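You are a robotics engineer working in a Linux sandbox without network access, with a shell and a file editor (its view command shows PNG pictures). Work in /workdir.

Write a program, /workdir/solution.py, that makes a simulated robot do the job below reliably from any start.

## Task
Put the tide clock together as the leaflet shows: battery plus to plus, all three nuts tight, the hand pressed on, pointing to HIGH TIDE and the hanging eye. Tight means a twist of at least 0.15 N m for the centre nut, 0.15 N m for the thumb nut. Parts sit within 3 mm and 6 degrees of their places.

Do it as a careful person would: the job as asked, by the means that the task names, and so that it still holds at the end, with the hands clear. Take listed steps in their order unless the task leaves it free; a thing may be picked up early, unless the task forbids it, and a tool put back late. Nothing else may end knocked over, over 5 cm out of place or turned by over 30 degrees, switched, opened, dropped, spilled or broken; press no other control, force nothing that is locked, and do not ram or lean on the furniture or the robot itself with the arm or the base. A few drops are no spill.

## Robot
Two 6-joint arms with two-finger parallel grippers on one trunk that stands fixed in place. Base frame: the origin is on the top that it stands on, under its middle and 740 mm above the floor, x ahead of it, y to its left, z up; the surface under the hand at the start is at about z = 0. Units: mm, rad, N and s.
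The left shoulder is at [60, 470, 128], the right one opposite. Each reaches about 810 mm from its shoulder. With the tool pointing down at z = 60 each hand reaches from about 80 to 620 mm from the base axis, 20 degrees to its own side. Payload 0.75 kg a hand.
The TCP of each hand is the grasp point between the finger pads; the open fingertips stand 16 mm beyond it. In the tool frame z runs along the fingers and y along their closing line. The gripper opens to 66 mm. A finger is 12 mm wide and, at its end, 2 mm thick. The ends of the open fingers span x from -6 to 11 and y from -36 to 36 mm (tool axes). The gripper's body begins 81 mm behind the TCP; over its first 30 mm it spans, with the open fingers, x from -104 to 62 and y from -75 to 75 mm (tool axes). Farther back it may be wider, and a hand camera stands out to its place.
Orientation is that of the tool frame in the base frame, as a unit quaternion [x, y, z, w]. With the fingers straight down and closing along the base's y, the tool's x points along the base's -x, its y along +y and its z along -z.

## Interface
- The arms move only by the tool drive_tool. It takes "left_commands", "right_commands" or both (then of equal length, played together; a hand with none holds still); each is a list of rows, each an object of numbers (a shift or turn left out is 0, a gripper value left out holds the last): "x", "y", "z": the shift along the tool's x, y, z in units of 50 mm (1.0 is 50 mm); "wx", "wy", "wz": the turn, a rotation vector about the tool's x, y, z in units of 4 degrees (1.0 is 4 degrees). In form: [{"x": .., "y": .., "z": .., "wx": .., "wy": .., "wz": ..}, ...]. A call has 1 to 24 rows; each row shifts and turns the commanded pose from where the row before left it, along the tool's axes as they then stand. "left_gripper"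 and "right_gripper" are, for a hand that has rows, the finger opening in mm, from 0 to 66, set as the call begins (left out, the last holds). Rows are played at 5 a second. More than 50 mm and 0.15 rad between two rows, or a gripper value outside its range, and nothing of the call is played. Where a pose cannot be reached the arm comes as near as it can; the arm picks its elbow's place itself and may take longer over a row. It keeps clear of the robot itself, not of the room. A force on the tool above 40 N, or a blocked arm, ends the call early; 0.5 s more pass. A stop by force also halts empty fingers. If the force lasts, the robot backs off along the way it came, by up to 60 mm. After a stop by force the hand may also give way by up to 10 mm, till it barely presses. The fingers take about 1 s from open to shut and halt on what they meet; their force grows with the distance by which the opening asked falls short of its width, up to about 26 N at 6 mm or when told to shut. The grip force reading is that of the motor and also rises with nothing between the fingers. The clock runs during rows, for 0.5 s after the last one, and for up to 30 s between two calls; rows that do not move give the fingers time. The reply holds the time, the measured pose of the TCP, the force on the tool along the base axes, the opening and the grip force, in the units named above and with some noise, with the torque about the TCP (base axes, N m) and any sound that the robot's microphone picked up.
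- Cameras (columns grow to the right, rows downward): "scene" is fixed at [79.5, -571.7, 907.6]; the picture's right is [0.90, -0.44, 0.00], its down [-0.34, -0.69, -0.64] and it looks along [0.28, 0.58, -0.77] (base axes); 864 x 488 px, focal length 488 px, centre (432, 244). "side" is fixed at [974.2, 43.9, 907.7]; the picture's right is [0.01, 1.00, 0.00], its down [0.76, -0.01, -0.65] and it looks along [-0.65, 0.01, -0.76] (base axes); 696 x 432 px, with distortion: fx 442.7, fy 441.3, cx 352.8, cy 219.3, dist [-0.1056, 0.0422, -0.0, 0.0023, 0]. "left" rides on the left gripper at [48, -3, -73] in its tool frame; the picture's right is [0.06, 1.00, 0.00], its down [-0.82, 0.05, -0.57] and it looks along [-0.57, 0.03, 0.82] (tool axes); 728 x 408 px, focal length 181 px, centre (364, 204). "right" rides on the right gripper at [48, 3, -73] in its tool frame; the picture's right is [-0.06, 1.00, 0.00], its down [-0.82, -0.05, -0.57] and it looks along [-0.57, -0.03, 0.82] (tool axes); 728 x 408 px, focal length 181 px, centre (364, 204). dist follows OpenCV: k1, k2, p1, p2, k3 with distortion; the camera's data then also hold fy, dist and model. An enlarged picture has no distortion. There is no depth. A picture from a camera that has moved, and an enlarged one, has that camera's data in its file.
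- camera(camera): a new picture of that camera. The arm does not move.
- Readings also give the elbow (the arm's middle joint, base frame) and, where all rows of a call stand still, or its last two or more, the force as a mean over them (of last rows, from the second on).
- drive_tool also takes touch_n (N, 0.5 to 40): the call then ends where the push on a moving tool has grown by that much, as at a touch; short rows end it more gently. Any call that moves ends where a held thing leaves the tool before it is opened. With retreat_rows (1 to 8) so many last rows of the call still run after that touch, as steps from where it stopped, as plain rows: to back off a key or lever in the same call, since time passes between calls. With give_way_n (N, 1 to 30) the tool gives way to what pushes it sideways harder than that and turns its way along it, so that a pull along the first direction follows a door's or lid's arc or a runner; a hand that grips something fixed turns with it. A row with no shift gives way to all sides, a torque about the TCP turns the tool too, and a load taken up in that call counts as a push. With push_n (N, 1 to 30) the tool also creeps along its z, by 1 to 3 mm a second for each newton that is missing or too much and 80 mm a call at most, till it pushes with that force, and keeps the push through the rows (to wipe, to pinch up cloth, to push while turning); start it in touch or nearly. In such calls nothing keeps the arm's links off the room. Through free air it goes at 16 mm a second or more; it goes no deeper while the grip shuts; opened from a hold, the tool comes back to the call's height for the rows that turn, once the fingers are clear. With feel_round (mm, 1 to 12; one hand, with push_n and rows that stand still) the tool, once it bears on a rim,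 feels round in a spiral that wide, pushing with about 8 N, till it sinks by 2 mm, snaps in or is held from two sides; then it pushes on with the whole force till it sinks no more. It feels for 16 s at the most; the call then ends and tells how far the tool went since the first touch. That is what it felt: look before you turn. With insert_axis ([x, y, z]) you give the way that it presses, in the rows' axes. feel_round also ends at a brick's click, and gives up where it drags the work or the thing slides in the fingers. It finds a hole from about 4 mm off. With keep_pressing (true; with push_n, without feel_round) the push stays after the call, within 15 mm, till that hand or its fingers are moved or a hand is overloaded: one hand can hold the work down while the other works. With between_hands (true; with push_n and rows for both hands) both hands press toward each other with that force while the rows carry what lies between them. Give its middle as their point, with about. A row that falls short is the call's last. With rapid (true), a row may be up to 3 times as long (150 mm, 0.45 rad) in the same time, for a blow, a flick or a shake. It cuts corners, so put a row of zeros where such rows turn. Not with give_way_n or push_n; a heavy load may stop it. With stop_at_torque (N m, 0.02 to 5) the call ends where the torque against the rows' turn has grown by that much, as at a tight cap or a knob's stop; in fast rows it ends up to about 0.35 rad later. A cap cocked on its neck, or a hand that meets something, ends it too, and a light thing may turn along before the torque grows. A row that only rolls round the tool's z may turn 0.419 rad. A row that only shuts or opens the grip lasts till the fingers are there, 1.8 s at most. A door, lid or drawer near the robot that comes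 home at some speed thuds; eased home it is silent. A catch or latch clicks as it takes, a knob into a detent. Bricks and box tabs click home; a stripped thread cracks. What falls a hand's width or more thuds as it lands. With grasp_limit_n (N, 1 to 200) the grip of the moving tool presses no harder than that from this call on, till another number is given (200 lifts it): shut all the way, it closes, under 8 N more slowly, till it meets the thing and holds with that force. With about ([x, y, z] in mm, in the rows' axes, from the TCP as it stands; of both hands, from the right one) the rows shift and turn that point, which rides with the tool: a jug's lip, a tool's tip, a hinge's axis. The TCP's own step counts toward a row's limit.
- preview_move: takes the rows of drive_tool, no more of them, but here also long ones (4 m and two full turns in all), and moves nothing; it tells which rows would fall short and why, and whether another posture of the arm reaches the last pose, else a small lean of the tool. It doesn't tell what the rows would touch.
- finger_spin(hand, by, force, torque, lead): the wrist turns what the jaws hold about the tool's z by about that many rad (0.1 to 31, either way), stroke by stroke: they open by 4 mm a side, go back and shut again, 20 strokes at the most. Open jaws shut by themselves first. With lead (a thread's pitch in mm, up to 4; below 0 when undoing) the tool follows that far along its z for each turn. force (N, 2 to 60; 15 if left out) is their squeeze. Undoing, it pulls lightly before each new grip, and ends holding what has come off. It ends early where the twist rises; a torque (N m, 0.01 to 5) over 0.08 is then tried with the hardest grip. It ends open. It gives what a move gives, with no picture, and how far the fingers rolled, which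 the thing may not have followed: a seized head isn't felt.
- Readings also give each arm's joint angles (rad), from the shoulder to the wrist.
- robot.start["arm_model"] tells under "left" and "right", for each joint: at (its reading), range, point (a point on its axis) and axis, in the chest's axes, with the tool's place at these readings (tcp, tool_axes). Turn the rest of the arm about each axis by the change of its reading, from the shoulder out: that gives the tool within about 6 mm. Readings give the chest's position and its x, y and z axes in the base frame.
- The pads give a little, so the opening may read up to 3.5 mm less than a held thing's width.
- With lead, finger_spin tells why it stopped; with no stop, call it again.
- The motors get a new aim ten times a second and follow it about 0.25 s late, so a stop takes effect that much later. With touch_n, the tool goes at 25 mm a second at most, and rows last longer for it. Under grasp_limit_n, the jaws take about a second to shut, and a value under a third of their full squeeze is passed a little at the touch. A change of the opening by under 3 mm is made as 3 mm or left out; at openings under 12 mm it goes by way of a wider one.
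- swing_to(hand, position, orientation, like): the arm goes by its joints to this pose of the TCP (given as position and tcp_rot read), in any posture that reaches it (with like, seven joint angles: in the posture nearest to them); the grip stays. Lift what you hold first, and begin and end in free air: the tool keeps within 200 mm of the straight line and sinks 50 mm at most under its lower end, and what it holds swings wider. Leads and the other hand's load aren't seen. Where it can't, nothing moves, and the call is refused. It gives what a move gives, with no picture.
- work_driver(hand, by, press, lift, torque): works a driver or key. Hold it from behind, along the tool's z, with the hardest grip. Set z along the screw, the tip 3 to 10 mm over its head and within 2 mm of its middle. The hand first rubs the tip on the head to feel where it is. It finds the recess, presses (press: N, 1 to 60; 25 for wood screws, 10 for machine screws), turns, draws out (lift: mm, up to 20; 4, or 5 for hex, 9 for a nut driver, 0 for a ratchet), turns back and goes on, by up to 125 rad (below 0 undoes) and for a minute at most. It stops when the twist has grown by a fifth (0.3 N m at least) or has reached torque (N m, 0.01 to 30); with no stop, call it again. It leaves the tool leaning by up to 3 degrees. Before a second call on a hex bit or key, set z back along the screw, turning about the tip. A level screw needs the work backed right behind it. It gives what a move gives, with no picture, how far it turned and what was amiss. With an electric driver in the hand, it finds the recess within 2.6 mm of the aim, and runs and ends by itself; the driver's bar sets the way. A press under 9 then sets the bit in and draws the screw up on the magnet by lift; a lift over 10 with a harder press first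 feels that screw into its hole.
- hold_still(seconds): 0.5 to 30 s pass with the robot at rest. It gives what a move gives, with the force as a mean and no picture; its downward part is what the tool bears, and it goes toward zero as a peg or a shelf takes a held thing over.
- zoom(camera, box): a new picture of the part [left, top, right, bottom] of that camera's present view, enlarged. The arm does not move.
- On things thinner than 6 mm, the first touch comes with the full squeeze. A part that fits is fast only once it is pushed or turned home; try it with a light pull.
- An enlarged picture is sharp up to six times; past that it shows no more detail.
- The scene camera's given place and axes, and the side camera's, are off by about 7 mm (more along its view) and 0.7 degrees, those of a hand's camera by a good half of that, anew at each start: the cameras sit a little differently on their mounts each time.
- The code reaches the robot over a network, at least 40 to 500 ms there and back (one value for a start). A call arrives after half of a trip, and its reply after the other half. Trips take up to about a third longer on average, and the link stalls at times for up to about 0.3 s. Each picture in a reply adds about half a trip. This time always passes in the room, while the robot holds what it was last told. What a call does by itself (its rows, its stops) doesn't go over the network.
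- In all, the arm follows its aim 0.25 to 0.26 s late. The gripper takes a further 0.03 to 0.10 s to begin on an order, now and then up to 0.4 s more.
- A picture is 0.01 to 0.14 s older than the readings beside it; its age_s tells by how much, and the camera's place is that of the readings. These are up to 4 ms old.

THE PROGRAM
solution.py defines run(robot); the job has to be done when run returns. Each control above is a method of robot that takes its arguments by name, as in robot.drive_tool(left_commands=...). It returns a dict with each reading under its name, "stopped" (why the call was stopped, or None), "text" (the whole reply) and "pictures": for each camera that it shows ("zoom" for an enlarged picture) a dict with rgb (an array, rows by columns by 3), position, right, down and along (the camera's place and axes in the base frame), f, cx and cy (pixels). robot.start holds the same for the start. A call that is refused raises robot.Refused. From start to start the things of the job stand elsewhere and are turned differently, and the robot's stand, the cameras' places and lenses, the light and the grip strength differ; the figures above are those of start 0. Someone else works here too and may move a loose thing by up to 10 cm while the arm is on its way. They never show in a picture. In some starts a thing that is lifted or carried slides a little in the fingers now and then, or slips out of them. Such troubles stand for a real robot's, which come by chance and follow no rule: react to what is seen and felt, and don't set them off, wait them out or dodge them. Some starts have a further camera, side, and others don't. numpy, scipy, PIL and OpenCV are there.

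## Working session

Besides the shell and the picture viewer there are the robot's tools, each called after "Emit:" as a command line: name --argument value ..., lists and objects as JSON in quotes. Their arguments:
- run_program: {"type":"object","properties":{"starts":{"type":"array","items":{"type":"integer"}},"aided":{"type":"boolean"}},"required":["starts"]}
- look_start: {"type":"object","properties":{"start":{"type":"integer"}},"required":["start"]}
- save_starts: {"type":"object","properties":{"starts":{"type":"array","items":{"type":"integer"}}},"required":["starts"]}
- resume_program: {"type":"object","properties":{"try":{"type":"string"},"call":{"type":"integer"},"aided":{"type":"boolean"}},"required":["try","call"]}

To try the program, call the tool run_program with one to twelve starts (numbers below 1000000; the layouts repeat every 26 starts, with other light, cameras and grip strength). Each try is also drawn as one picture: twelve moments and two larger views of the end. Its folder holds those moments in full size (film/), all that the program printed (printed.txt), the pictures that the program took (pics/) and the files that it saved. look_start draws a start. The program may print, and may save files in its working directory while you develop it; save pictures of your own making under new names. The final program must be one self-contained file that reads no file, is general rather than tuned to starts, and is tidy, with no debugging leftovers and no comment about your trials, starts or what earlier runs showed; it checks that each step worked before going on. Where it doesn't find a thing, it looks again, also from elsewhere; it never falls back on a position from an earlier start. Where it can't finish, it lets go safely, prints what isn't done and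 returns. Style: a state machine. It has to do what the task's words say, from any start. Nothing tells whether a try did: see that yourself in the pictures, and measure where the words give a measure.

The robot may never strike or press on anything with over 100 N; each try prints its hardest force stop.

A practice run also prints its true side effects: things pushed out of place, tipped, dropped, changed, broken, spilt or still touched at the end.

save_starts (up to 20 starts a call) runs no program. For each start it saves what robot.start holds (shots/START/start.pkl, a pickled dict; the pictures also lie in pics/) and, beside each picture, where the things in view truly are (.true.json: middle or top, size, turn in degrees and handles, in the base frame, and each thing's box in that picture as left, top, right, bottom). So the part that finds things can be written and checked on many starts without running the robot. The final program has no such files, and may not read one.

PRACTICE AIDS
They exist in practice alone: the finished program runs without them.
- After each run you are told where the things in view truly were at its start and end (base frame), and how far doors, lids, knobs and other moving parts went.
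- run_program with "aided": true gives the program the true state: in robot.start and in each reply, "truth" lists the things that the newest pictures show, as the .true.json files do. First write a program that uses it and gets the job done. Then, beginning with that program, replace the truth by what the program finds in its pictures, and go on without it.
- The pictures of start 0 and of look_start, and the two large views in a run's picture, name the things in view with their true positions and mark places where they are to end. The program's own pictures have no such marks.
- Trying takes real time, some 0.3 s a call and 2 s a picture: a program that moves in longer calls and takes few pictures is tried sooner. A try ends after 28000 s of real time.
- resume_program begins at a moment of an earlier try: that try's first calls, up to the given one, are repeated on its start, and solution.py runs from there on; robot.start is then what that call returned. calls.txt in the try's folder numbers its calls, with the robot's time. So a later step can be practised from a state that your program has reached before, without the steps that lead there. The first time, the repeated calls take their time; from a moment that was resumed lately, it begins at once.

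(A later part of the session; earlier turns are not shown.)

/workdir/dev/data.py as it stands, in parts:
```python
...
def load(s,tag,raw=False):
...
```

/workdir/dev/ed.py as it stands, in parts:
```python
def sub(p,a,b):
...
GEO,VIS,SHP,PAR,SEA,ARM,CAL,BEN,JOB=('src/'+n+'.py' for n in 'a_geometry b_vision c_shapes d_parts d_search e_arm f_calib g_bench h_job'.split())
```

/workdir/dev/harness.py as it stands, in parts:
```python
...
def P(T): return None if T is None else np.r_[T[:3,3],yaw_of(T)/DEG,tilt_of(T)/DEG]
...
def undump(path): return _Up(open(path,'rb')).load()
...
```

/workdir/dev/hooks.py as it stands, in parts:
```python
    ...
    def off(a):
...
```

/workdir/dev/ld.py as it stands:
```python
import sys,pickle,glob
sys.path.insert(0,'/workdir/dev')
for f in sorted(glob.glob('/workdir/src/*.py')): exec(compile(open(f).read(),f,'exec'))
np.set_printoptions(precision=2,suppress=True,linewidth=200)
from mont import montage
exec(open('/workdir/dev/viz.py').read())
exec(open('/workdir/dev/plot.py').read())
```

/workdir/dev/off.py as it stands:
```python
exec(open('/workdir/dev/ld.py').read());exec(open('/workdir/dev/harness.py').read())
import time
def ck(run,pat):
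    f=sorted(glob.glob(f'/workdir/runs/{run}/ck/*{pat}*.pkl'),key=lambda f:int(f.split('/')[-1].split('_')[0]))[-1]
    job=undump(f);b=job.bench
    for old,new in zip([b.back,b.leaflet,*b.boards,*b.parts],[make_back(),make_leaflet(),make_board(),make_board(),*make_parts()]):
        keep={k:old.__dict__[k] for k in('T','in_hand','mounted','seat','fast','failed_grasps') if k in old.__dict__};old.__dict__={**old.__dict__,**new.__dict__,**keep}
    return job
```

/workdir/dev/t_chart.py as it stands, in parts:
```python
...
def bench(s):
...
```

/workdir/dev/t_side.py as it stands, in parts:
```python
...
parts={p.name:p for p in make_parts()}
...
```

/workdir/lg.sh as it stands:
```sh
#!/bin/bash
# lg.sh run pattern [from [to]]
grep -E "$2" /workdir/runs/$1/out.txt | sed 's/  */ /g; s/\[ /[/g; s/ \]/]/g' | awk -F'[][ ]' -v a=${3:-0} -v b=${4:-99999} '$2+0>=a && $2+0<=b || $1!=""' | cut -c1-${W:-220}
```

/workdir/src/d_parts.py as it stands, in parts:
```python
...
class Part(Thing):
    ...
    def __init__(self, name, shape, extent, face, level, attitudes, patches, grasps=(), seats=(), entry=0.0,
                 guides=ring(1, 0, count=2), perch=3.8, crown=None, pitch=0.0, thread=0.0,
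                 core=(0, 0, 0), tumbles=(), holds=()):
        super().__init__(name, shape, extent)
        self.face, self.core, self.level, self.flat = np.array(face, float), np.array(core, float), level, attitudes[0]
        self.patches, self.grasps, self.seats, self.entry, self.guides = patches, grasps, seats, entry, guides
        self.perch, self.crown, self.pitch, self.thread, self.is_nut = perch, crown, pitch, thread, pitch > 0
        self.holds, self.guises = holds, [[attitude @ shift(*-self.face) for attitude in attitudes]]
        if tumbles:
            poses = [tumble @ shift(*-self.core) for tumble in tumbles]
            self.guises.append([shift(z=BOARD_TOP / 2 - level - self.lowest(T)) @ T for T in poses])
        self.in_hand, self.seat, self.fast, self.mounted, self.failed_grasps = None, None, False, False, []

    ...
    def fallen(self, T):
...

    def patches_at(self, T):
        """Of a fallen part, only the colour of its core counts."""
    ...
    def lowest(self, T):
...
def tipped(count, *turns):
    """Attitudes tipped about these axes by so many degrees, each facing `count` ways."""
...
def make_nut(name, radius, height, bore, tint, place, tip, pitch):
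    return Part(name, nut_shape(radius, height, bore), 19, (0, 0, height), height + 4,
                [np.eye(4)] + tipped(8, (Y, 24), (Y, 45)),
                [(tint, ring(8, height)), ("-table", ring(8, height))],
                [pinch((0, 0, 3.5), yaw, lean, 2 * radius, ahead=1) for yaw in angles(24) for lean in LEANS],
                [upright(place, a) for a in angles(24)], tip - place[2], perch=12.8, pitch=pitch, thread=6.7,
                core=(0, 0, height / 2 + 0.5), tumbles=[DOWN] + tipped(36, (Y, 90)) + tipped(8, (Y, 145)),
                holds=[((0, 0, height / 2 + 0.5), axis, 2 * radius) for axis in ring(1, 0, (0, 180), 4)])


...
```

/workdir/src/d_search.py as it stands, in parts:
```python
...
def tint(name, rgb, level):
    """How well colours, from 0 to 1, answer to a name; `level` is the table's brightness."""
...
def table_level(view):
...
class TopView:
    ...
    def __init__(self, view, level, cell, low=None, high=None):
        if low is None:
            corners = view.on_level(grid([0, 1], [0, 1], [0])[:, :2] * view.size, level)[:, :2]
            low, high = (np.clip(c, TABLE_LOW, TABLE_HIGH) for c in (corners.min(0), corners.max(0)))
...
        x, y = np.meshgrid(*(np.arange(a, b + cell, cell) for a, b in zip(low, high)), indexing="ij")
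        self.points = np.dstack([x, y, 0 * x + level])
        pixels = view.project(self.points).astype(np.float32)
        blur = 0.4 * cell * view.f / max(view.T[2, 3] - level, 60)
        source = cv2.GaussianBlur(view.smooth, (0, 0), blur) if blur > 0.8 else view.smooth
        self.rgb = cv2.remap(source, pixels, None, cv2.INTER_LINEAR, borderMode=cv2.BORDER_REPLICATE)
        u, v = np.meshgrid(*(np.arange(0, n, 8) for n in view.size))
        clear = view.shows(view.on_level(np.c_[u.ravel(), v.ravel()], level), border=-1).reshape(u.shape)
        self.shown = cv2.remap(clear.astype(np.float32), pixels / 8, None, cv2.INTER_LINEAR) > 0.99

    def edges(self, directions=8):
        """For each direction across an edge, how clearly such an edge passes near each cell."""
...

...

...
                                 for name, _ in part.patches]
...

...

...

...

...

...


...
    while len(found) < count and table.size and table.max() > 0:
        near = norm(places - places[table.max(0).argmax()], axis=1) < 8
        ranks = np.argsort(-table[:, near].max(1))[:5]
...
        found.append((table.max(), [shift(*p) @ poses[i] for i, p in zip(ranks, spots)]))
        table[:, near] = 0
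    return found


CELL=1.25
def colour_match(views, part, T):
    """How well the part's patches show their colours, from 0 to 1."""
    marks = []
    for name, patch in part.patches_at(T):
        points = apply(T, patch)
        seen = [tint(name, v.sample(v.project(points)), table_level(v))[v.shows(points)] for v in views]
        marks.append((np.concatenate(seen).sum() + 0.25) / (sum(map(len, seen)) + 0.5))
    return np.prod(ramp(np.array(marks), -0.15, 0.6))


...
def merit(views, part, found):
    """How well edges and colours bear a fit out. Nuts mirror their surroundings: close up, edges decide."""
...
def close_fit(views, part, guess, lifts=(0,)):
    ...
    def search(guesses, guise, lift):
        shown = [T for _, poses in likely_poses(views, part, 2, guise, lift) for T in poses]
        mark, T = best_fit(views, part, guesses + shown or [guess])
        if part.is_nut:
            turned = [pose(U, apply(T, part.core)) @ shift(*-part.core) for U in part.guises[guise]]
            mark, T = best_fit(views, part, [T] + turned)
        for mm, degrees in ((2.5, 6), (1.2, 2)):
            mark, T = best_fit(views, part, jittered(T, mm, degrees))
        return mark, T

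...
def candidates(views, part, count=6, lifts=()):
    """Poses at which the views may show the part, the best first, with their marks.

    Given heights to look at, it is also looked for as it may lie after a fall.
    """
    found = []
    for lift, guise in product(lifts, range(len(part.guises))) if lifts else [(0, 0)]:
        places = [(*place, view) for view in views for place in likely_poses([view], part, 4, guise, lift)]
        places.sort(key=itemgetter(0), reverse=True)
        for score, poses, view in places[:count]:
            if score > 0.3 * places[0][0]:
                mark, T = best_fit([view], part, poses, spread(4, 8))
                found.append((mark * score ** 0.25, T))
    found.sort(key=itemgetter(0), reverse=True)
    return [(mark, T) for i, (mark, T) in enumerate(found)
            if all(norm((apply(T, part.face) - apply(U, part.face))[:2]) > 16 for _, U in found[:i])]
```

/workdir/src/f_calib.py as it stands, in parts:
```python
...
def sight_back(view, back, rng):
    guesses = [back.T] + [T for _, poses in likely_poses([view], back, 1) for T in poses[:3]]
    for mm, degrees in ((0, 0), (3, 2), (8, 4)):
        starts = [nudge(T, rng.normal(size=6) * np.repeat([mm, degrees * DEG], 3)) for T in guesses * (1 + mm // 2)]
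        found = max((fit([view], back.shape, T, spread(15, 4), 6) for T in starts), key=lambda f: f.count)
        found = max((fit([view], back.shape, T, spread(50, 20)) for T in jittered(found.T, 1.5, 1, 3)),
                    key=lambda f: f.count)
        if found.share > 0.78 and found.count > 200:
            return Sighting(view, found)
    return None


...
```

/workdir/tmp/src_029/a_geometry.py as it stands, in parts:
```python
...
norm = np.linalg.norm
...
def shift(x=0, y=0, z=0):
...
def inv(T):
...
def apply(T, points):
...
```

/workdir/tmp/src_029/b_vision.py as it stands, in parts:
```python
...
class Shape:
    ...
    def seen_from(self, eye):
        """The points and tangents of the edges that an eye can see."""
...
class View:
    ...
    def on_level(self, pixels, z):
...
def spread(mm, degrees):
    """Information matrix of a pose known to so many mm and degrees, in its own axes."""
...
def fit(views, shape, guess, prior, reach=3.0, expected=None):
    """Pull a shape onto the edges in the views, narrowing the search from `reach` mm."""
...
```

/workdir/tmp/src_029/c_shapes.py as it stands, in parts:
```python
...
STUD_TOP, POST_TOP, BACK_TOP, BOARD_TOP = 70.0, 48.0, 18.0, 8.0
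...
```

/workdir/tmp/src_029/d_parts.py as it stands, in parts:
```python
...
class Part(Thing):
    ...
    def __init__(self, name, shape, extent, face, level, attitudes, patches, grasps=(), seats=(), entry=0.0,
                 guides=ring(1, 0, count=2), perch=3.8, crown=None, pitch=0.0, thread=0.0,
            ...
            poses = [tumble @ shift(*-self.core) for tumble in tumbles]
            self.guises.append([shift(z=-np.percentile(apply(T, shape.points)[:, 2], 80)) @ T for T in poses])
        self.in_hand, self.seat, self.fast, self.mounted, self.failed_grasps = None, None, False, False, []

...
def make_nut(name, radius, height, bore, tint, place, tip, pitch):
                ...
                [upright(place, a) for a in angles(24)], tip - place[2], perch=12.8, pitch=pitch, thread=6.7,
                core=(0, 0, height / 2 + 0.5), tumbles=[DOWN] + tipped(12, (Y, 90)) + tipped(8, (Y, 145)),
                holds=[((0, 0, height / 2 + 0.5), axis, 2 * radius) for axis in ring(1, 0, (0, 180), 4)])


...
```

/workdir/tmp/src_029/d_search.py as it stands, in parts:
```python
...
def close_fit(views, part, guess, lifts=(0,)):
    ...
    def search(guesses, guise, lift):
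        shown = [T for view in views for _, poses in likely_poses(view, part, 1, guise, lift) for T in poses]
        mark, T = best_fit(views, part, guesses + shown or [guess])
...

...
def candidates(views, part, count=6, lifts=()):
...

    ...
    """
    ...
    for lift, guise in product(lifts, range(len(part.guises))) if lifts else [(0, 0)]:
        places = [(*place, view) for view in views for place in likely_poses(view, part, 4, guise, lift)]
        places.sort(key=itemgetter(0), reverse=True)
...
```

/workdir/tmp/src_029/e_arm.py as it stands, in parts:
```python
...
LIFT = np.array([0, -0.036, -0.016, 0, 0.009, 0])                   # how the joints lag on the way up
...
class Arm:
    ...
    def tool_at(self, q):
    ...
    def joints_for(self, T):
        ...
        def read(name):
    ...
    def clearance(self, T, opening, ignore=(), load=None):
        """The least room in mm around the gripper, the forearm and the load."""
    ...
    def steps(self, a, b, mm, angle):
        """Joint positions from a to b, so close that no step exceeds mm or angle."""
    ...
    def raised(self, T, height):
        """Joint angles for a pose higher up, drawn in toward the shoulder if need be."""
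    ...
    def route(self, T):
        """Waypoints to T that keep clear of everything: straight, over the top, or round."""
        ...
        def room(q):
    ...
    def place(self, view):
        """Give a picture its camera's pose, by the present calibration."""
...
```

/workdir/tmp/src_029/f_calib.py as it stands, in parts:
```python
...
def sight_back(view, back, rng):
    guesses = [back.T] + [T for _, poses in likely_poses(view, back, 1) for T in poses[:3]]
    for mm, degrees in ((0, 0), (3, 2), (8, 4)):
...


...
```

View /workdir/tmp/m.png

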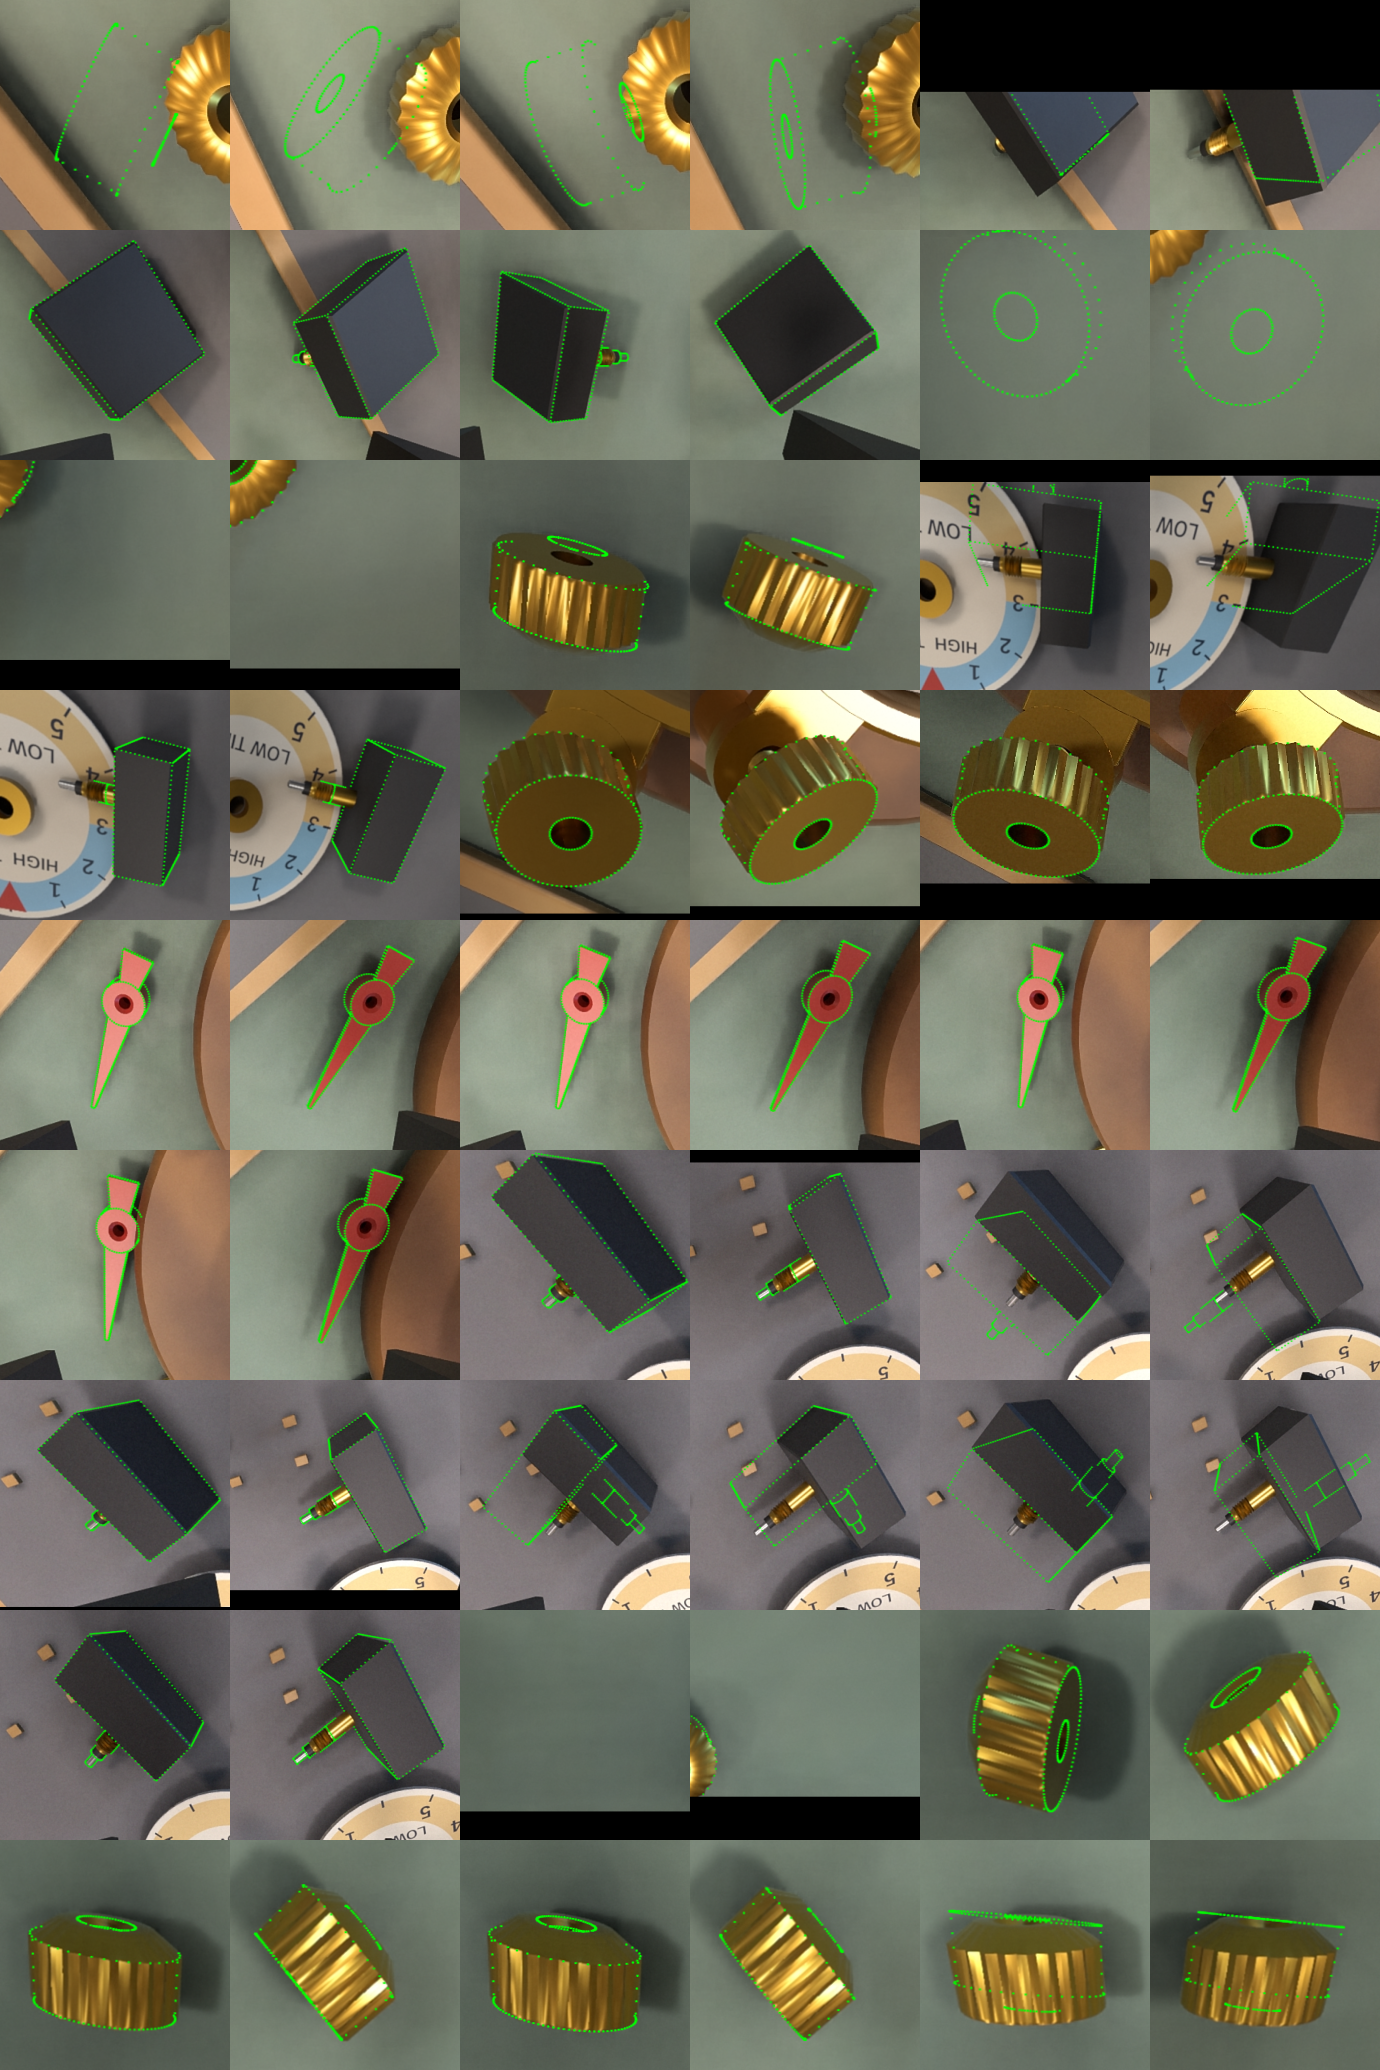

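```bash
cd /workdir && cat dev/ed.py && cat > tmp/e.py <<'E'
exec(open('/workdir/dev/ed.py').read())
s=open('/workdir/src/d_search.py').read()
a,b=s.index('def likely_poses'),s.index('def colour_match')
s=s[:a]+'''class Canvas(TopView):
    """A top view split into layers, of edges and of a part's colours, to try the part's poses on."""

    def __init__(self, view, part, level, cell, *bounds):
        super().__init__(view, level, cell, *bounds)
        self.part, self.cell, self.eye, self.pad = part, cell, view.T[:3, 3], int(part.extent * 1.3 / cell) + 2
        self.middle, brightness = view.on_level(view.size / 2, level), table_level(view)
        layers = self.edges() + [np.where(self.shown, tint(name, self.rgb, brightness), 0.25)
                                 for name, _ in part.patches]
        self.layers = np.pad(np.array(layers, np.float32), [(0, 0)] + 2 * [(self.pad, self.pad)])

    def probes(self, T):
        """Groups of the part's points, each point after the number of the layer that should show it."""
        part, eye = self.part, self.eye - self.middle
        points, tangents = part.shape.seen_from(apply(inv(T), eye))
        points, tangents = apply(T, points), tangents @ T[:3, :3].T
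        near = np.flatnonzero(np.abs(points[:, 2]) < (60 if part.is_nut or part.fallen(T) else 6))
        some = near[np.linspace(0, len(near) - 1, 48).astype(int)]
        sight = eye - points[some]
        along = tangents[some] - sight * tangents[some, 2:] / sight[:, 2:]
        direction = np.round(np.arctan2(along[:, 0], -along[:, 1]) * 8 / np.pi) % 8
        return [np.c_[direction, points[some]],
                *(np.c_[np.full(len(p), 8 + i), apply(T, p)] for i, (_, p) in enumerate(part.patches_at(T)))]

    def scores(self, blocks, groups):
        """How well the probes match at each cell; the cells of a block share their perspective."""
        sight = self.eye - self.points[tuple(blocks[:, blocks.shape[1] // 2].T)][:, None]
        strides, score = np.array(self.layers.strides) // 4, 1
        for group in groups:
            p = group[:, 1:]
            seen = (p - (sight - p) * p[:, 2:] / (sight - p)[..., 2:])[..., :2]
            cells = np.round(seen / self.cell).clip(-self.pad, self.pad).astype(int) + self.pad
            offsets = group[:, 0].astype(int) * strides[0] + cells @ strides[1:]
            score = score * (self.layers.take((blocks @ strides[1:])[..., None] + offsets[:, None]).mean(2) + 0.1)
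        return score

    def blocks(self, centres, count, step):
        around = step * (np.argwhere(np.ones((count, count))) - count // 2)
        return np.clip(centres[:, None] + around, 0, np.array(self.shown.shape) - 1)

    def tiles(self, count, step):
        size = count * step
        return self.blocks(size * np.argwhere(self.shown[::size, ::size]), count, step)

    def promising(self, poses):
        """Blocks around the places that best match a blend of all the poses."""
        rng, tiles = np.random.default_rng(0), self.tiles(3, 2)
        blend = [rng.choice(np.concatenate(group), 64) for group in zip(*map(self.probes, poses))]
        rough = np.zeros(self.shown.shape, np.float32)
        rough[tuple(tiles.T)] = self.scores(tiles, blend).T
        peaks = np.argwhere((rough > 0) & (rough == cv2.dilate(rough, np.ones((9, 9)))))
        return self.blocks(peaks[np.argsort(-rough[tuple(peaks.T)])[:40]], 9, 1)


def likely_poses(views, part, count, guise=0, lift=0.0):
    """Where the part's outline and colours match best in all views at once: (score, [poses]) for each place."""
    poses, level = part.guises[guise], part.level + lift
    cell = max(CELL, part.extent / (25 if guise else 60))
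    first = Canvas(views[0], part, level, cell)
    canvases = [first] + [Canvas(view, part, level, cell, *first.bounds) for view in views[1:]]
    blocks = first.tiles(9, 1) if first.shown.sum() < 12000 else first.promising(poses)
    table = np.prod([[canvas.scores(blocks, canvas.probes(T)).ravel() for T in poses] for canvas in canvases], axis=0)
    places, found = blocks.reshape(-1, 2), []
    while len(found) < count and table.size and table.max() > 0:
        near = norm(places - places[table.max(0).argmax()], axis=1) < 8
        ranks = np.argsort(-table[:, near].max(1))[:5]
        spots = first.points[tuple(places[near][table[ranks][:, near].argmax(1)].T)]
        found.append((table.max(), [shift(*p) @ poses[i] for i, p in zip(ranks, spots)]))
        table[:, near] = 0
    return found


CELL=1.25
'''+s[b:]
s=s.replace('''        x, y = np.meshgrid(*(np.arange(a, b + cell''','''        self.bounds = low, high
        x, y = np.meshgrid(*(np.arange(a, b + cell''')
s=s.replace('likely_poses(view, part, 4','likely_poses([view], part, 4').replace("for view in views for _, poses in likely_poses(view, part, 1,","for _, poses in likely_poses(views, part, 2,")
open('/workdir/src/d_search.py','w').write(s)
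sub(CAL,'likely_poses(view, back','likely_poses([view], back')
sub(PAR,'shift(z=-np.percentile(apply(T, shape.points)[:, 2], 80)) @ T','shift(z=BOARD_TOP / 2 - level - self.lowest(T)) @ T')
sub(PAR,'tipped(12, (Y, 90))','tipped(36, (Y, 90))')
E
python3 tmp/e.py
cat > dev/t_sweep.py <<'E'
exec(open('/workdir/dev/t_side.py').read().split("if __name__")[0])
R=sorted(pickle.load(open('tmp/ref0.pkl','rb'))+pickle.load(open('tmp/ref1.pkl','rb')),key=lambda r:r[0])
CELL=float(sys.argv[1])
for f,name,c,U,m in R:
    if name=='hand' and '465' not in f: continue
    V,_,g,T=undump(f);p=parts[name];t=time.time()
    if c[2]>60: continue
    L=sorted([x for lift in(-4,0,4) for x in likely_poses(V,p,2,1,lift)],key=itemgetter(0),reverse=True);t=time.time()-t
    out=[]
    for reach in (4,2):
        out.append(np.array([max(merit(V,p,fit(V,p.shape,T,spread(8,12),reach)) for T in Ps) for s,Ps in L[:3]]))
    print(f[14:-9],name[:5],'ref %.2f'%m,np.array([s for s,_ in L[:3]]),*out,'%.1fs'%t,flush=True)
E
(python3 dev/t_sweep.py 1.25 > tmp/c1.txt 2>&1 & python3 dev/t_sweep.py 0.85 > tmp/c2.txt 2>&1; wait); cat tmp/c1.txt; grep thumb tmp/c2.txt
```

```text
def sub(p,a,b):
    s=open(p).read();assert a in s,(p,a);open(p,'w').write(s.replace(a,b))
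def cut(p,a,b,new):
    s=open(p).read();i=s.index(a);j=s.index(b,i) if b else len(s);open(p,'w').write(s[:i]+new+s[j:])
GEO,VIS,SHP,PAR,SEA,ARM,CAL,BEN,JOB=('src/'+n+'.py' for n in 'a_geometry b_vision c_shapes d_parts d_search e_arm f_calib g_bench h_job'.split())
026_start36/d/1750 thumb ref 0.15 [1.31 1.13 0.93] [0.65 0.63 0.64] [0.65 0.66 0.22] 0.4s
026_start36/d/872 thumb ref 0.14 [1.35 1.19 1.02] [0.6  0.59 0.35] [0.61 0.61 0.38] 0.5s
027_start60/d/161 movem ref 0.28 [0.52 0.51 0.45] [0.28 0.34 0.22] [0.34 0.3  0.18] 1.1s
027_start60/d/167 movem ref 0.78 [0.9  0.83 0.73] [0.78 0.68 0.78] [0.4  0.69 0.48] 1.1s
027_start60/d/189 movem ref 0.81 [1.06 1.02 0.88] [0.75 0.81 0.75] [0.75 0.75 0.55] 1.1s
027_start62/d/696 thumb ref 0.03 [0.39 0.26 0.21] [0.02 0.03 0.19] [0.02 0.16 0.2 ] 0.4s
027_start62/d/702 thumb ref 0.65 [1.29 1.16 0.99] [0.63 0.64 0.63] [0.64 0.63 0.39] 0.4s
027_start62/d/723 thumb ref 0.38 [1.   0.98 0.87] [0.54 0.6  0.53] [0.58 0.54 0.5 ] 0.4s
027_start62/d/802 thumb ref 0.64 [1.01 0.94 0.84] [0.65 0.62 0.63] [0.66 0.63 0.6 ] 0.4s
028_start81/d/157 movem ref 0.29 [0.71 0.58 0.52] [0.64 0.64 0.64] [0.63 0.64 0.45] 1.1s
028_start81/d/163 movem ref 0.59 [0.83 0.67 0.63] [0.59 0.59 0.61] [0.59 0.61 0.3 ] 1.0s
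028_start87/d/465 hand ref 0.71 [0.99 0.98 0.9 ] [0.71 0.71 0.7 ] [0.7  0.71 0.7 ] 0.9s
029_start106/d/165 movem ref 0.61 [0.72 0.71 0.64] [0.63 0.62 0.62] [0.3  0.62 0.49] 1.2s
029_start106/d/217 movem ref 0.35 [1.   0.93 0.9 ] [0.55 0.55 0.55] [0.51 0.54 0.38] 1.1s
029_start106/d/329 movem ref 0.71 [0.53 0.52 0.48] [0.71 0.7  0.7 ] [0.65 0.65 0.56] 1.1s
029_start106/d/516 movem ref 0.31 [0.97 0.95 0.87] [0.56 0.56 0.56] [0.47 0.48 0.48] 1.2s
029_start106/d/532 movem ref 0.35 [0.98 0.92 0.77] [0.55 0.55 0.55] [0.6  0.55 0.54] 1.1s
029_start106/d/604 movem ref 0.51 [0.95 0.93 0.92] [0.5  0.55 0.49] [0.47 0.56 0.52] 1.1s
029_start111/d/1012 thumb ref 0.72 [0.79 0.68 0.66] [0.71 0.31 0.3 ] [0.71 0.26 0.25] 0.4s
029_start111/d/1016 thumb ref 0.66 [0.89 0.83 0.78] [0.67 0.66 0.59] [0.66 0.65 0.32] 0.4s
029_start111/d/533 thumb ref 0.64 [0.75 0.71 0.66] [0.46 0.6  0.46] [0.34 0.47 0.34] 0.5s
029_start111/d/592 thumb ref 0.69 [0.84 0.83 0.77] [0.66 0.67 0.66] [0.38 0.67 0.39] 0.4s
029_start111/d/620 thumb ref 0.68 [0.85 0.69 0.62] [0.66 0.67 0.27] [0.66 0.68 0.28] 0.4s
029_start111/d/640 thumb ref 0.69 [0.93 0.78 0.78] [0.67 0.66 0.68] [0.68 0.3  0.58] 0.4s
029_start111/d/709 thumb ref 0.72 [0.85 0.68 0.68] [0.71 0.72 0.32] [0.72 0.71 0.26] 0.4s
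029_start111/d/727 thumb ref 0.72 [0.9  0.89 0.81] [0.68 0.67 0.69] [0.68 0.69 0.41] 0.4s
029_start111/d/762 thumb ref 0.68 [0.92 0.88 0.78] [0.67 0.69 0.66] [0.68 0.52 0.32] 0.4s
029_start111/d/792 thumb ref 0.71 [0.81 0.73 0.66] [0.71 0.71 0.37] [0.71 0.38 0.28] 0.4s
029_start111/d/841 thumb ref 0.63 [0.8  0.79 0.79] [0.6  0.6  0.59] [0.6  0.61 0.25] 0.4s
029_start111/d/889 thumb ref 0.71 [0.82 0.71 0.7 ] [0.7  0.68 0.26] [0.69 0.33 0.27] 0.4s
029_start112/d/740 thumb ref 0.58 [0.9  0.72 0.67] [0.47 0.47 0.27] [0.47 0.28 0.2 ] 0.4s
029_start112/d/761 thumb ref 0.47 [0.89 0.78 0.73] [0.32 0.32 0.33] [0.31 0.25 0.28] 0.4s
029_start112/d/773 thumb ref 0.56 [0.84 0.83 0.74] [0.46 0.46 0.49] [0.49 0.56 0.34] 0.4s
029_start112/d/794 thumb ref 0.36 [0.9  0.87 0.79] [0.31 0.29 0.28] [0.29 0.27 0.38] 0.4s
026_start36/d/1750 thumb ref 0.15 [1.31 1.2  0.93] [0.64 0.65 0.64] [0.64 0.63 0.26] 0.6s
026_start36/d/872 thumb ref 0.14 [1.32 1.2  0.92] [0.61 0.63 0.62] [0.62 0.6  0.45] 0.6s
027_start62/d/696 thumb ref 0.03 [0.34 0.29 0.23] [0.   0.01 0.17] [0.07 0.01 0.21] 0.7s
027_start62/d/702 thumb ref 0.65 [1.26 1.14 0.84] [0.63 0.64 0.65] [0.64 0.62 0.38] 0.7s
027_start62/d/723 thumb ref 0.38 [1.08 0.97 0.84] [0.56 0.57 0.53] [0.61 0.6  0.5 ] 0.7s
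027_start62/d/802 thumb ref 0.64 [1.11 0.97 0.86] [0.66 0.65 0.37] [0.62 0.65 0.33] 0.7s
029_start111/d/1012 thumb ref 0.72 [0.85 0.59 0.55] [0.71 0.7  0.39] [0.71 0.34 0.36] 0.7s
029_start111/d/1016 thumb ref 0.66 [0.91 0.83 0.74] [0.65 0.65 0.39] [0.66 0.66 0.35] 0.7s
029_start111/d/533 thumb ref 0.64 [0.73 0.64 0.62] [0.61 0.62 0.37] [0.59 0.47 0.37] 0.7s
029_start111/d/592 thumb ref 0.69 [0.86 0.76 0.73] [0.66 0.68 0.67] [0.66 0.66 0.44] 0.8s
029_start111/d/620 thumb ref 0.68 [0.87 0.66 0.54] [0.67 0.68 0.29] [0.68 0.66 0.3 ] 0.7s
029_start111/d/640 thumb ref 0.69 [0.85 0.76 0.69] [0.68 0.68 0.64] [0.67 0.67 0.3 ] 0.7s
029_start111/d/709 thumb ref 0.72 [0.88 0.64 0.61] [0.71 0.7  0.31] [0.71 0.72 0.3 ] 0.7s
029_start111/d/727 thumb ref 0.72 [0.83 0.79 0.7 ] [0.68 0.71 0.68] [0.69 0.69 0.46] 0.7s
029_start111/d/762 thumb ref 0.68 [0.91 0.83 0.74] [0.67 0.67 0.67] [0.69 0.68 0.47] 0.7s
029_start111/d/792 thumb ref 0.71 [0.86 0.6  0.56] [0.71 0.3  0.37] [0.71 0.38 0.28] 0.7s
029_start111/d/841 thumb ref 0.63 [0.82 0.76 0.69] [0.61 0.61 0.4 ] [0.6  0.61 0.35] 0.7s
029_start111/d/889 thumb ref 0.71 [0.9  0.63 0.55] [0.71 0.68 0.34] [0.71 0.37 0.28] 0.7s
029_start112/d/740 thumb ref 0.58 [0.89 0.69 0.56] [0.46 0.46 0.36] [0.47 0.31 0.24] 0.6s
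029_start112/d/761 thumb ref 0.47 [0.92 0.77 0.67] [0.31 0.35 0.34] [0.35 0.34 0.38] 0.7s
029_start112/d/773 thumb ref 0.56 [0.88 0.75 0.67] [0.45 0.48 0.32] [0.48 0.46 0.36] 0.6s
029_start112/d/794 thumb ref 0.36 [0.81 0.78 0.71] [0.31 0.35 0.32] [0.32 0.36 0.3 ] 0.6s
```

```bash
cd /workdir && W=190 ./lg.sh 029_start109 '===== (PICK|CARRY|REC|LAY)|inspect|TROUBLE|plan|INJECT|load|stands| < ' 455 640 | head -60; grep -n "blocked" runs/029_start109/out.txt | cut -c1-300
```

```text
[457 1155] load hand 0.92 change [0.15 0.05 0.23 -0.37 -0.07 -0.07] vs plan [-0.75 -0.79 -1.1 -1.01 0.09 8.25] w 12.9
[458 1155] stands True 0.83 382 [0.29 -0.01 0.02] [[304, 100, 35, -91]]
[460 1158] load hand 0.91 change [0.01 0.01 0.02 0.11 0.01 -0.] vs plan [-0.75 -0.76 -1.13 -0.9 0.08 8.25] w 12.9
[461 1162] ===== CARRY hand cpu 235
[463 1164] load hand 0.89 change [0.27 0.06 0.46 -0.24 -0.25 0.01] vs plan [-0.53 -0.87 -1.58 -1.15 0.31 8.24] w 12.9
[464 1164] stands True 0.82 567 [-0.01 -0.38 0.02] [[304, 100, 35, -91]]
[471 1185] load hand 0.88 change [-0.28 -0.06 -0.47 0.07 0.22 -0.15] vs plan [-0.75 -0.81 -1.12 -1.06 0.1 8.39] w 12.9
[472 1185] stands True 0.83 378 [-0.15 0.15 0.01] [[304, 100, 35, -91]]
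[475 1190] load hand 0.92 change [0.01 0.02 0.01 0.08 0.04 -0.] vs plan [-0.73 -0.8 -1.13 -0.98 0.06 8.39] w 12.9
[476 1194] ===== CARRY hand cpu 239
[478 1195] load hand 0.9 change [0.28 0.05 0.48 -0.09 -0.33 0.01] vs plan [-0.55 -0.87 -1.6 -1.09 0.39 8.38] w 12.9
[479 1195] stands True 0.87 586 [0.17 -0.3 -0.01] [[304, 100, 35, -91]]
[484 1210] load hand 0.89 change [-0.29 -0.07 -0.5 0.13 0.31 -0.12] vs plan [-0.75 -0.78 -1.11 -0.95 0.08 8.5] w 12.9
[485 1210] stands True 0.84 381 [-0.01 0.15 0.02] [[304, 100, 35, -91]]
[488 1215] load hand 0.88 change [-0.02 -0. -0.03 0.18 -0.05 -0.01] vs plan [-0.79 -0.72 -1.08 -0.77 0.15 8.51] w 12.9
[489 1218] < drive_tool {'heard': 'snap'}
[497 1231] inspect back [303.75 95.78 -0. -0.72 0.] marks [0.85] [[305, 100, 35, -91]]
[501 1241] inspect hand [303.74 95.67 61.06 -1.26 0.] marks [0.79] [[309, 100, 67, -91]] off [-0.01 -0.11 0.06 0. 0. -0.53] [[305, 100, 35, -91]]
[507 1255] inspect rim [387.85 -124.63 8.1 129.94 0.] marks [0.86] [[382, -120, 27, 40]]
[507 1255] plan rim direct 1.52 right lean 0 19.5 [303.75 95.78 18. -0.72 0.]
[507 1255] ===== PICK rim cpu 253
[515 1274] load rim 0.92 change [-3.27 0.56 -0.69 -0.42 0.48 3.74] vs plan [-0.3 0.14 -0.28 0.34 0.15 -3.45] w 3.1
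[515 1274] ===== CARRY rim cpu 255
[516 1278] < drive_tool {'stopped': 'stopped in row 7 (right hand): the held thing left the tool'}
[516 1278] TROUBLE the right arm was stopped: stopped in row 7 (right hand): the held thing left the tool; the commanded pose is now the measured one
[516 1278] ===== RECOVER rim cpu 255
[524 1292] inspect back [304. 95.81 0.14 -0.81 0.] marks [0.85] [[305, 100, 35, -91]]
[529 1309] inspect rim [474.17 -107.14 6.88 133.74 6.71] marks [0.9] [[470, -102, 25, 44]]
[529 1309] plan rim direct 1.76 right lean 0 19.5 [304. 95.81 18.14 179.19 0.]
[529 1309] ===== PICK rim cpu 263
[538 1334] load rim 0.95 change [2.34 -2.01 -0.35 0.15 -0.22 3.37] vs plan [-0.07 0.1 -0.92 0.31 -0.3 -3.2] w 3.1
[538 1334] ===== CARRY rim cpu 264
[539 1337] INJECT rim mid [374.6 37.3 91.79 165.29 2.34]
[541 1339] TROUBLE injected drop rim mid
[541 1339] ===== RECOVER rim cpu 264
[547 1352] inspect back [303.49 96.57 2.98 -0.8 0.] marks [0.49] [[304, 100, 35, -91]]
[551 1373] inspect rim [358.44 48.95 22.94 169.87 25.72] marks [0.79] [[356, 47, 40, 77]]
[551 1373] plan rim direct 2.55 right lean 10 19.5 [303.49 96.57 20.98 179.2 0.]
[551 1373] ===== PICK rim cpu 283
[560 1398] load rim 0.91 change [0.38 0.78 -0.63 0.53 0.43 1.35] vs plan [-0.28 0.11 -0.68 0.34 -0.17 -1.79] w 3.4
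[560 1398] ===== CARRY rim cpu 285
[562 1403] load rim 0.84 change [0.19 0.18 -0.12 0.05 0.09 0.28] vs plan [-0.25 0.16 -0.65 0.38 -0.2 -2.08] w 3.4
[563 1403] stands False 0.26 157 [0. 0. 0.] [[304, 100, 35, -91]]
[564 1406] < drive_tool {'stopped': 'stopped in row 5 (right hand): the arm was blocked'}
[564 1406] TROUBLE the right arm was stopped: stopped in row 5 (right hand): the arm was blocked; the commanded pose is now the measured one
[564 1406] ===== RECOVER rim cpu 286
[572 1422] inspect back None marks [0.36] [[304, 99, 35, -91]]
[578 1446] inspect back None marks [0.37] [[304, 99, 35, -91]]
[584 1472] inspect back None marks [0.35] [[304, 99, 35, -91]]
[611 1550] inspect back None marks [0.38] [[304, 99, 35, -91]]
[611 1550] TROUBLE the back isn't to be seen
[611 1550] ===== RECOVER rim cpu 356
[616 1574] inspect back None marks [0.37] [[304, 99, 35, -91]]
[622 1599] inspect back None marks [0.36] [[304, 99, 35, -91]]
[628 1624] inspect back None marks [0.37] [[304, 99, 35, -91]]
502:[564 1406]    < drive_tool {'stopped': 'stopped in row 5 (right hand): the arm was blocked'}
503:[564 1406] TROUBLE the right arm was stopped: stopped in row 5 (right hand): the arm was blocked; the commanded pose is now the measured one
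```

View /workdir/runs/029_start109/film.png

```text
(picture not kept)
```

```bash
cd /workdir && cat > tmp/q.py <<'E'
exec(open('/workdir/dev/off.py').read())
j=undump(glob.glob('runs/029_start109/ck/563_*')[0]);a=j.arm;k=undump(glob.glob('runs/029_start109/ck/564_*')[0]).arm
print('q',a.q,'aim',a.aim,'after',k.q,k.force,k.torque,P(k.tool));r=a.route(a.home);print(r)
path=[q+LIFT for x,y in zip([a.q,*r],r) for q in a.steps(x,y,42,.13)]
for q in path[:7]: print(q,P(a.tool_at(q)),round(a.clearance(a.tool_at(q),3)))
print(P(j.bench.leaflet.T),P(a.other.tool))
j=ck('029_start105','LAY_DOWN');a=j.arm;goal=j.plan.place@j.plan.grasp.T;T=a.tool_at(a.raised(goal,60));g=a.joints_for(T)
print(a.q,P(a.tool),g,P(T));load=apply(a.held.in_hand,a.held.shape.points[::6]);room=lambda q:round(a.clearance(a.tool_at(q),a.opening,load=load))
h=a.joints_for(a.home);u=a.raised(a.tool,60);w=a.raised(T,140)
for x,y in((a.q,u),(u,h),(h,w),(w,g)): print([room(q) for q in [x]+a.steps(x,y,25,.25)])
E
python3 tmp/q.py; sed -n 562,566p runs/029_start109/calls.txt | cut -c1-300; grep -l "was blocked" runs/02[5-9]*/out.txt
```

```text
q [ 1.11  0.88  0.44 -0.05  1.67  0.52] aim [ 1.11  0.84  0.47 -0.06  1.65  0.52] after [ 0.99  0.88  0.62 -0.03  1.68  0.47] [-2.  -5.3 -2.3] [ 0.06  0.1  -0.1 ] [ 380.39   -4.36   96.35 -103.49  177.51]
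[array([ 0.  , -0.31,  1.87,  0.01,  1.62,  0.08])]
[ 1.04  0.77  0.51 -0.05  1.68  0.5 ] [362.66  22.89 188.27  50.36 167.92] 129
[ 0.98  0.7   0.6  -0.05  1.68  0.47] [385.63  -8.71 201.42  45.35 168.53] 117
[ 0.91  0.63  0.68 -0.04  1.67  0.44] [405.05 -42.14 213.65  40.39 169.13] 103
[ 0.85  0.56  0.76 -0.04  1.67  0.42] [420.77 -76.99 224.87  35.5  169.74] 115
[ 0.78  0.49  0.85 -0.04  1.67  0.39] [ 432.7  -112.8   235.01   30.69  170.34] 124
[ 0.72  0.42  0.93 -0.03  1.66  0.36] [ 440.79 -149.13  243.99   25.97  170.94] 140
[ 0.65  0.35  1.02 -0.03  1.66  0.34] [ 445.06 -185.53  251.76   21.36  171.55] 154
[512.01 115.49   0.    -0.69   0.  ] [318.49 470.45 245.49   0.55 178.89]
[ 1.78 -0.06  1.77 -0.01  1.43 -0.72] [   1.71 -139.87  189.54 -112.04  179.55] [ 1.46  0.74  0.94 -0.    1.47 -0.35] [130.72  68.1   79.51 109.45 179.52]
[6, 5, 5, 6]
[6, -18, 0, 20, 38, 53, 62, 74, 93, 117, 133, 132, 131, 130, 129, 128, 128, 127, 126, 125, 124, 123, 122, 121, 120, 119]
[119, 124, 131, 141, 151, 161, 171, 181, 191, 196, 194, 192, 186, 178, 168, 143, 132, 138, 145, 154, 157, 151, 145, 139, 133, 126, 119, 111, 103, 106, 87, 68, 49, 30]
[30, 32, 34, 36, 36, 36, 35]
562 1402.9 s zoom
563 1404.4 s zoom
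564 1406.5 s drive_tool
565 1408.7 s drive_tool
566 1409.8 s swing_to
runs/029_start109/out.txt
```

```bash
cd /workdir && W=200 ./lg.sh 029_start111 '=====|inspect|TROUBLE|plan|load|stands| < |stage|descend' 440 505 | grep -v CHOOSE | head -70
```

```text
[440 1065] descend right [-0.16 -1.07 -2.15 0.03 -0.21 -0.07] F [1.3 2. -1.9]
[441 1068] descend right [0.3 0.11 -2.51 0.19 -0.14 -0.12] F [-0.2 0.5 -1.8]
[442 1068] load rim 0.94 change [-0.04 -0. 0.01 0.03 0.09 0.05] vs plan [-0.85 -0.46 0.29 -1.1 0.24 1.32] w 3.6
[443 1068] stands True 0.82 287 [-0.39 0.11 -0.] [[318, 96, 35, -92]]
[443 1068] ===== INSERT rim cpu 236
[443 1068] stage0 off [0.49 -0.25 28.18 0.21 -0.11 0.16] [-0.2 0.5 -1.8]
[444 1071] stage sink off [1.49 -1.47 20.65 -0.12 -0.37 0.05] [2.1 5.2 5.2]
[445 1071] load rim 0.94 change [-0.52 -0.01 0.59 0.28 1.45 0.34] vs plan [-1.07 -0.27 0.41 -0.41 1.54 0.96] w 3.6
[446 1074] ===== LOCATE_BACK rim cpu 237
[451 1085] inspect back [311.71 94.5 0.12 -1.82 0.] marks [0.68] [[318, 96, 35, -92]]
[451 1085] ===== CARRY rim cpu 248
[454 1106] load rim 0.91 change [2.13 2.12 -8.75 3.87 -2.23 5.5] vs plan [3.09 -0.58 5.13 -4.89 2.26 -4.48] w 2.9
[455 1106] stands True 0.7 422 [0.44 0.77 0.] [[318, 96, 35, -92]]
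[455 1106] ===== ALIGN rim cpu 249
[456 1110] descend right [0.53 4.55 13.21 -1.43 0.81 -0.1] F [1.2 1.3 -1.5]
[457 1113] descend right [-0.43 0.42 -1.4 0.01 -0.31 0.05] F [0.2 0.3 -2.5]
[458 1116] descend right [-0.08 0.27 -1.55 -0.16 -0.1 0.03] F [0.2 -0.3 -1.1]
[459 1116] load rim 0.94 change [0.1 0.12 -0.02 0.12 -0.22 -0.04] vs plan [3.12 -0.61 4.93 -5.12 2.18 -4.43] w 2.9
[460 1116] stands True 0.79 322 [-0.32 -0.09 0.01] [[318, 96, 35, -92]]
[460 1116] ===== INSERT rim cpu 251
[460 1116] stage0 off [-0.17 -0.35 26.85 -0.16 0.41 -0.05] [0.2 -0.3 -1.1]
[461 1120] stage sink off [0.63 0.16 21.36 -0.15 0.41 -0.04] [-0.1 2.3 0.3]
[462 1121] stage sink off [-0.72 1.23 16.7 0.03 0.46 0.09] [-0.8 2.7 -0.4]
[463 1122] stage sink off [-1.46 1.05 8.82 -0.4 0.53 0.16] [-2.7 -2.4 -2.8]
[464 1123] stage sink off [-1.24 1.05 5.61 -0.42 0.55 0.04] [-1.9 -2.3 -0.9]
[465 1124] stage sink off [-0.99 1.44 2.79 -0.31 0.53 -0.1] [-1.8 -1.8 4.4]
[466 1124] load rim 0.81 change [-4.07 1.52 2.23 1.78 6.07 -0.45] vs plan [2.73 -0.22 5.49 -2.36 7.88 -4.28] w 2.9
[467 1128] ===== LOCATE_BACK rim cpu 252
[468 1130] < drive_tool {'stopped': 'stopped in row 7 (right hand): the held thing left the tool'}
[468 1130] TROUBLE the right arm was stopped: stopped in row 7 (right hand): the held thing left the tool; the commanded pose is now the measured one
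[468 1130] ===== RECOVER rim cpu 253
[469 1132] ===== LOCATE_BACK rim cpu 253
[476 1143] inspect back [311.38 83.4 0.16 -0.71 0.] marks [0.71] [[318, 86, 35, -91]]
[476 1143] ===== LOCATE rim cpu 264
[481 1164] inspect rim [370.47 -59.12 8.28 147.07 0.] marks [0.87] [[370, -57, 27, -123]]
[481 1164] ===== CHECK rim cpu 267
[481 1164] ===== LOCATE_BACK rim cpu 267
[486 1176] inspect back [311.28 83.76 0.38 -0.77 0.] marks [0.75] [[318, 86, 35, -91]]
[486 1176] ===== LOCATE rim cpu 278
[491 1198] inspect rim [370.64 -58.95 8.08 147.19 0.] marks [0.85] [[370, -57, 27, -123]]
[491 1198] ===== CHECK rim cpu 281
[491 1198] ===== PLAN_PICK rim cpu 281
[491 1198] plan rim direct 0.9 right lean 0 19.5 [311.28 83.76 18.38 179.23 0.]
[491 1198] ===== PICK rim cpu 282
[495 1209] descend right [0.03 2.12 3.64 -0.48 0.35 -0.05] F [0.2 1.2 0.6]
[496 1212] descend right [0.85 -0.22 -1.93 0.3 -0.04 -0.04] F [0.3 0.2 2.4]
[497 1215] descend right [-3.31 -0.45 0.7 -0.21 -0.21 -0.02] F [0.5 1.1 1.3]
[498 1218] descend right [-0.56 0.25 -0.04 -0.2 -0.1 0.12] F [-0.3 0.8 0.8]
[501 1222] load rim 0.95 change [0.63 0.39 -1.54 1.1 -0.64 0.1] vs plan [0.09 -0.35 -0.65 -0.91 0.2 -0.23] w 3.4
[501 1222] ===== CARRY rim cpu 283
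[503 1226] load rim 0.95 change [0.07 0. -0.23 0.08 -0.05 0.03] vs plan [0.06 -0.38 -0.5 -1. 0.22 -0.26] w 3.4
[504 1226] stands True 0.7 419 [0.43 0.4 -0.] [[318, 86, 35, -91]]
[504 1226] ===== ALIGN rim cpu 285
[505 1230] descend right [-1.73 3.6 9.53 -1.28 0.14 -0.21] F [0.1 0.7 -1.6]
```

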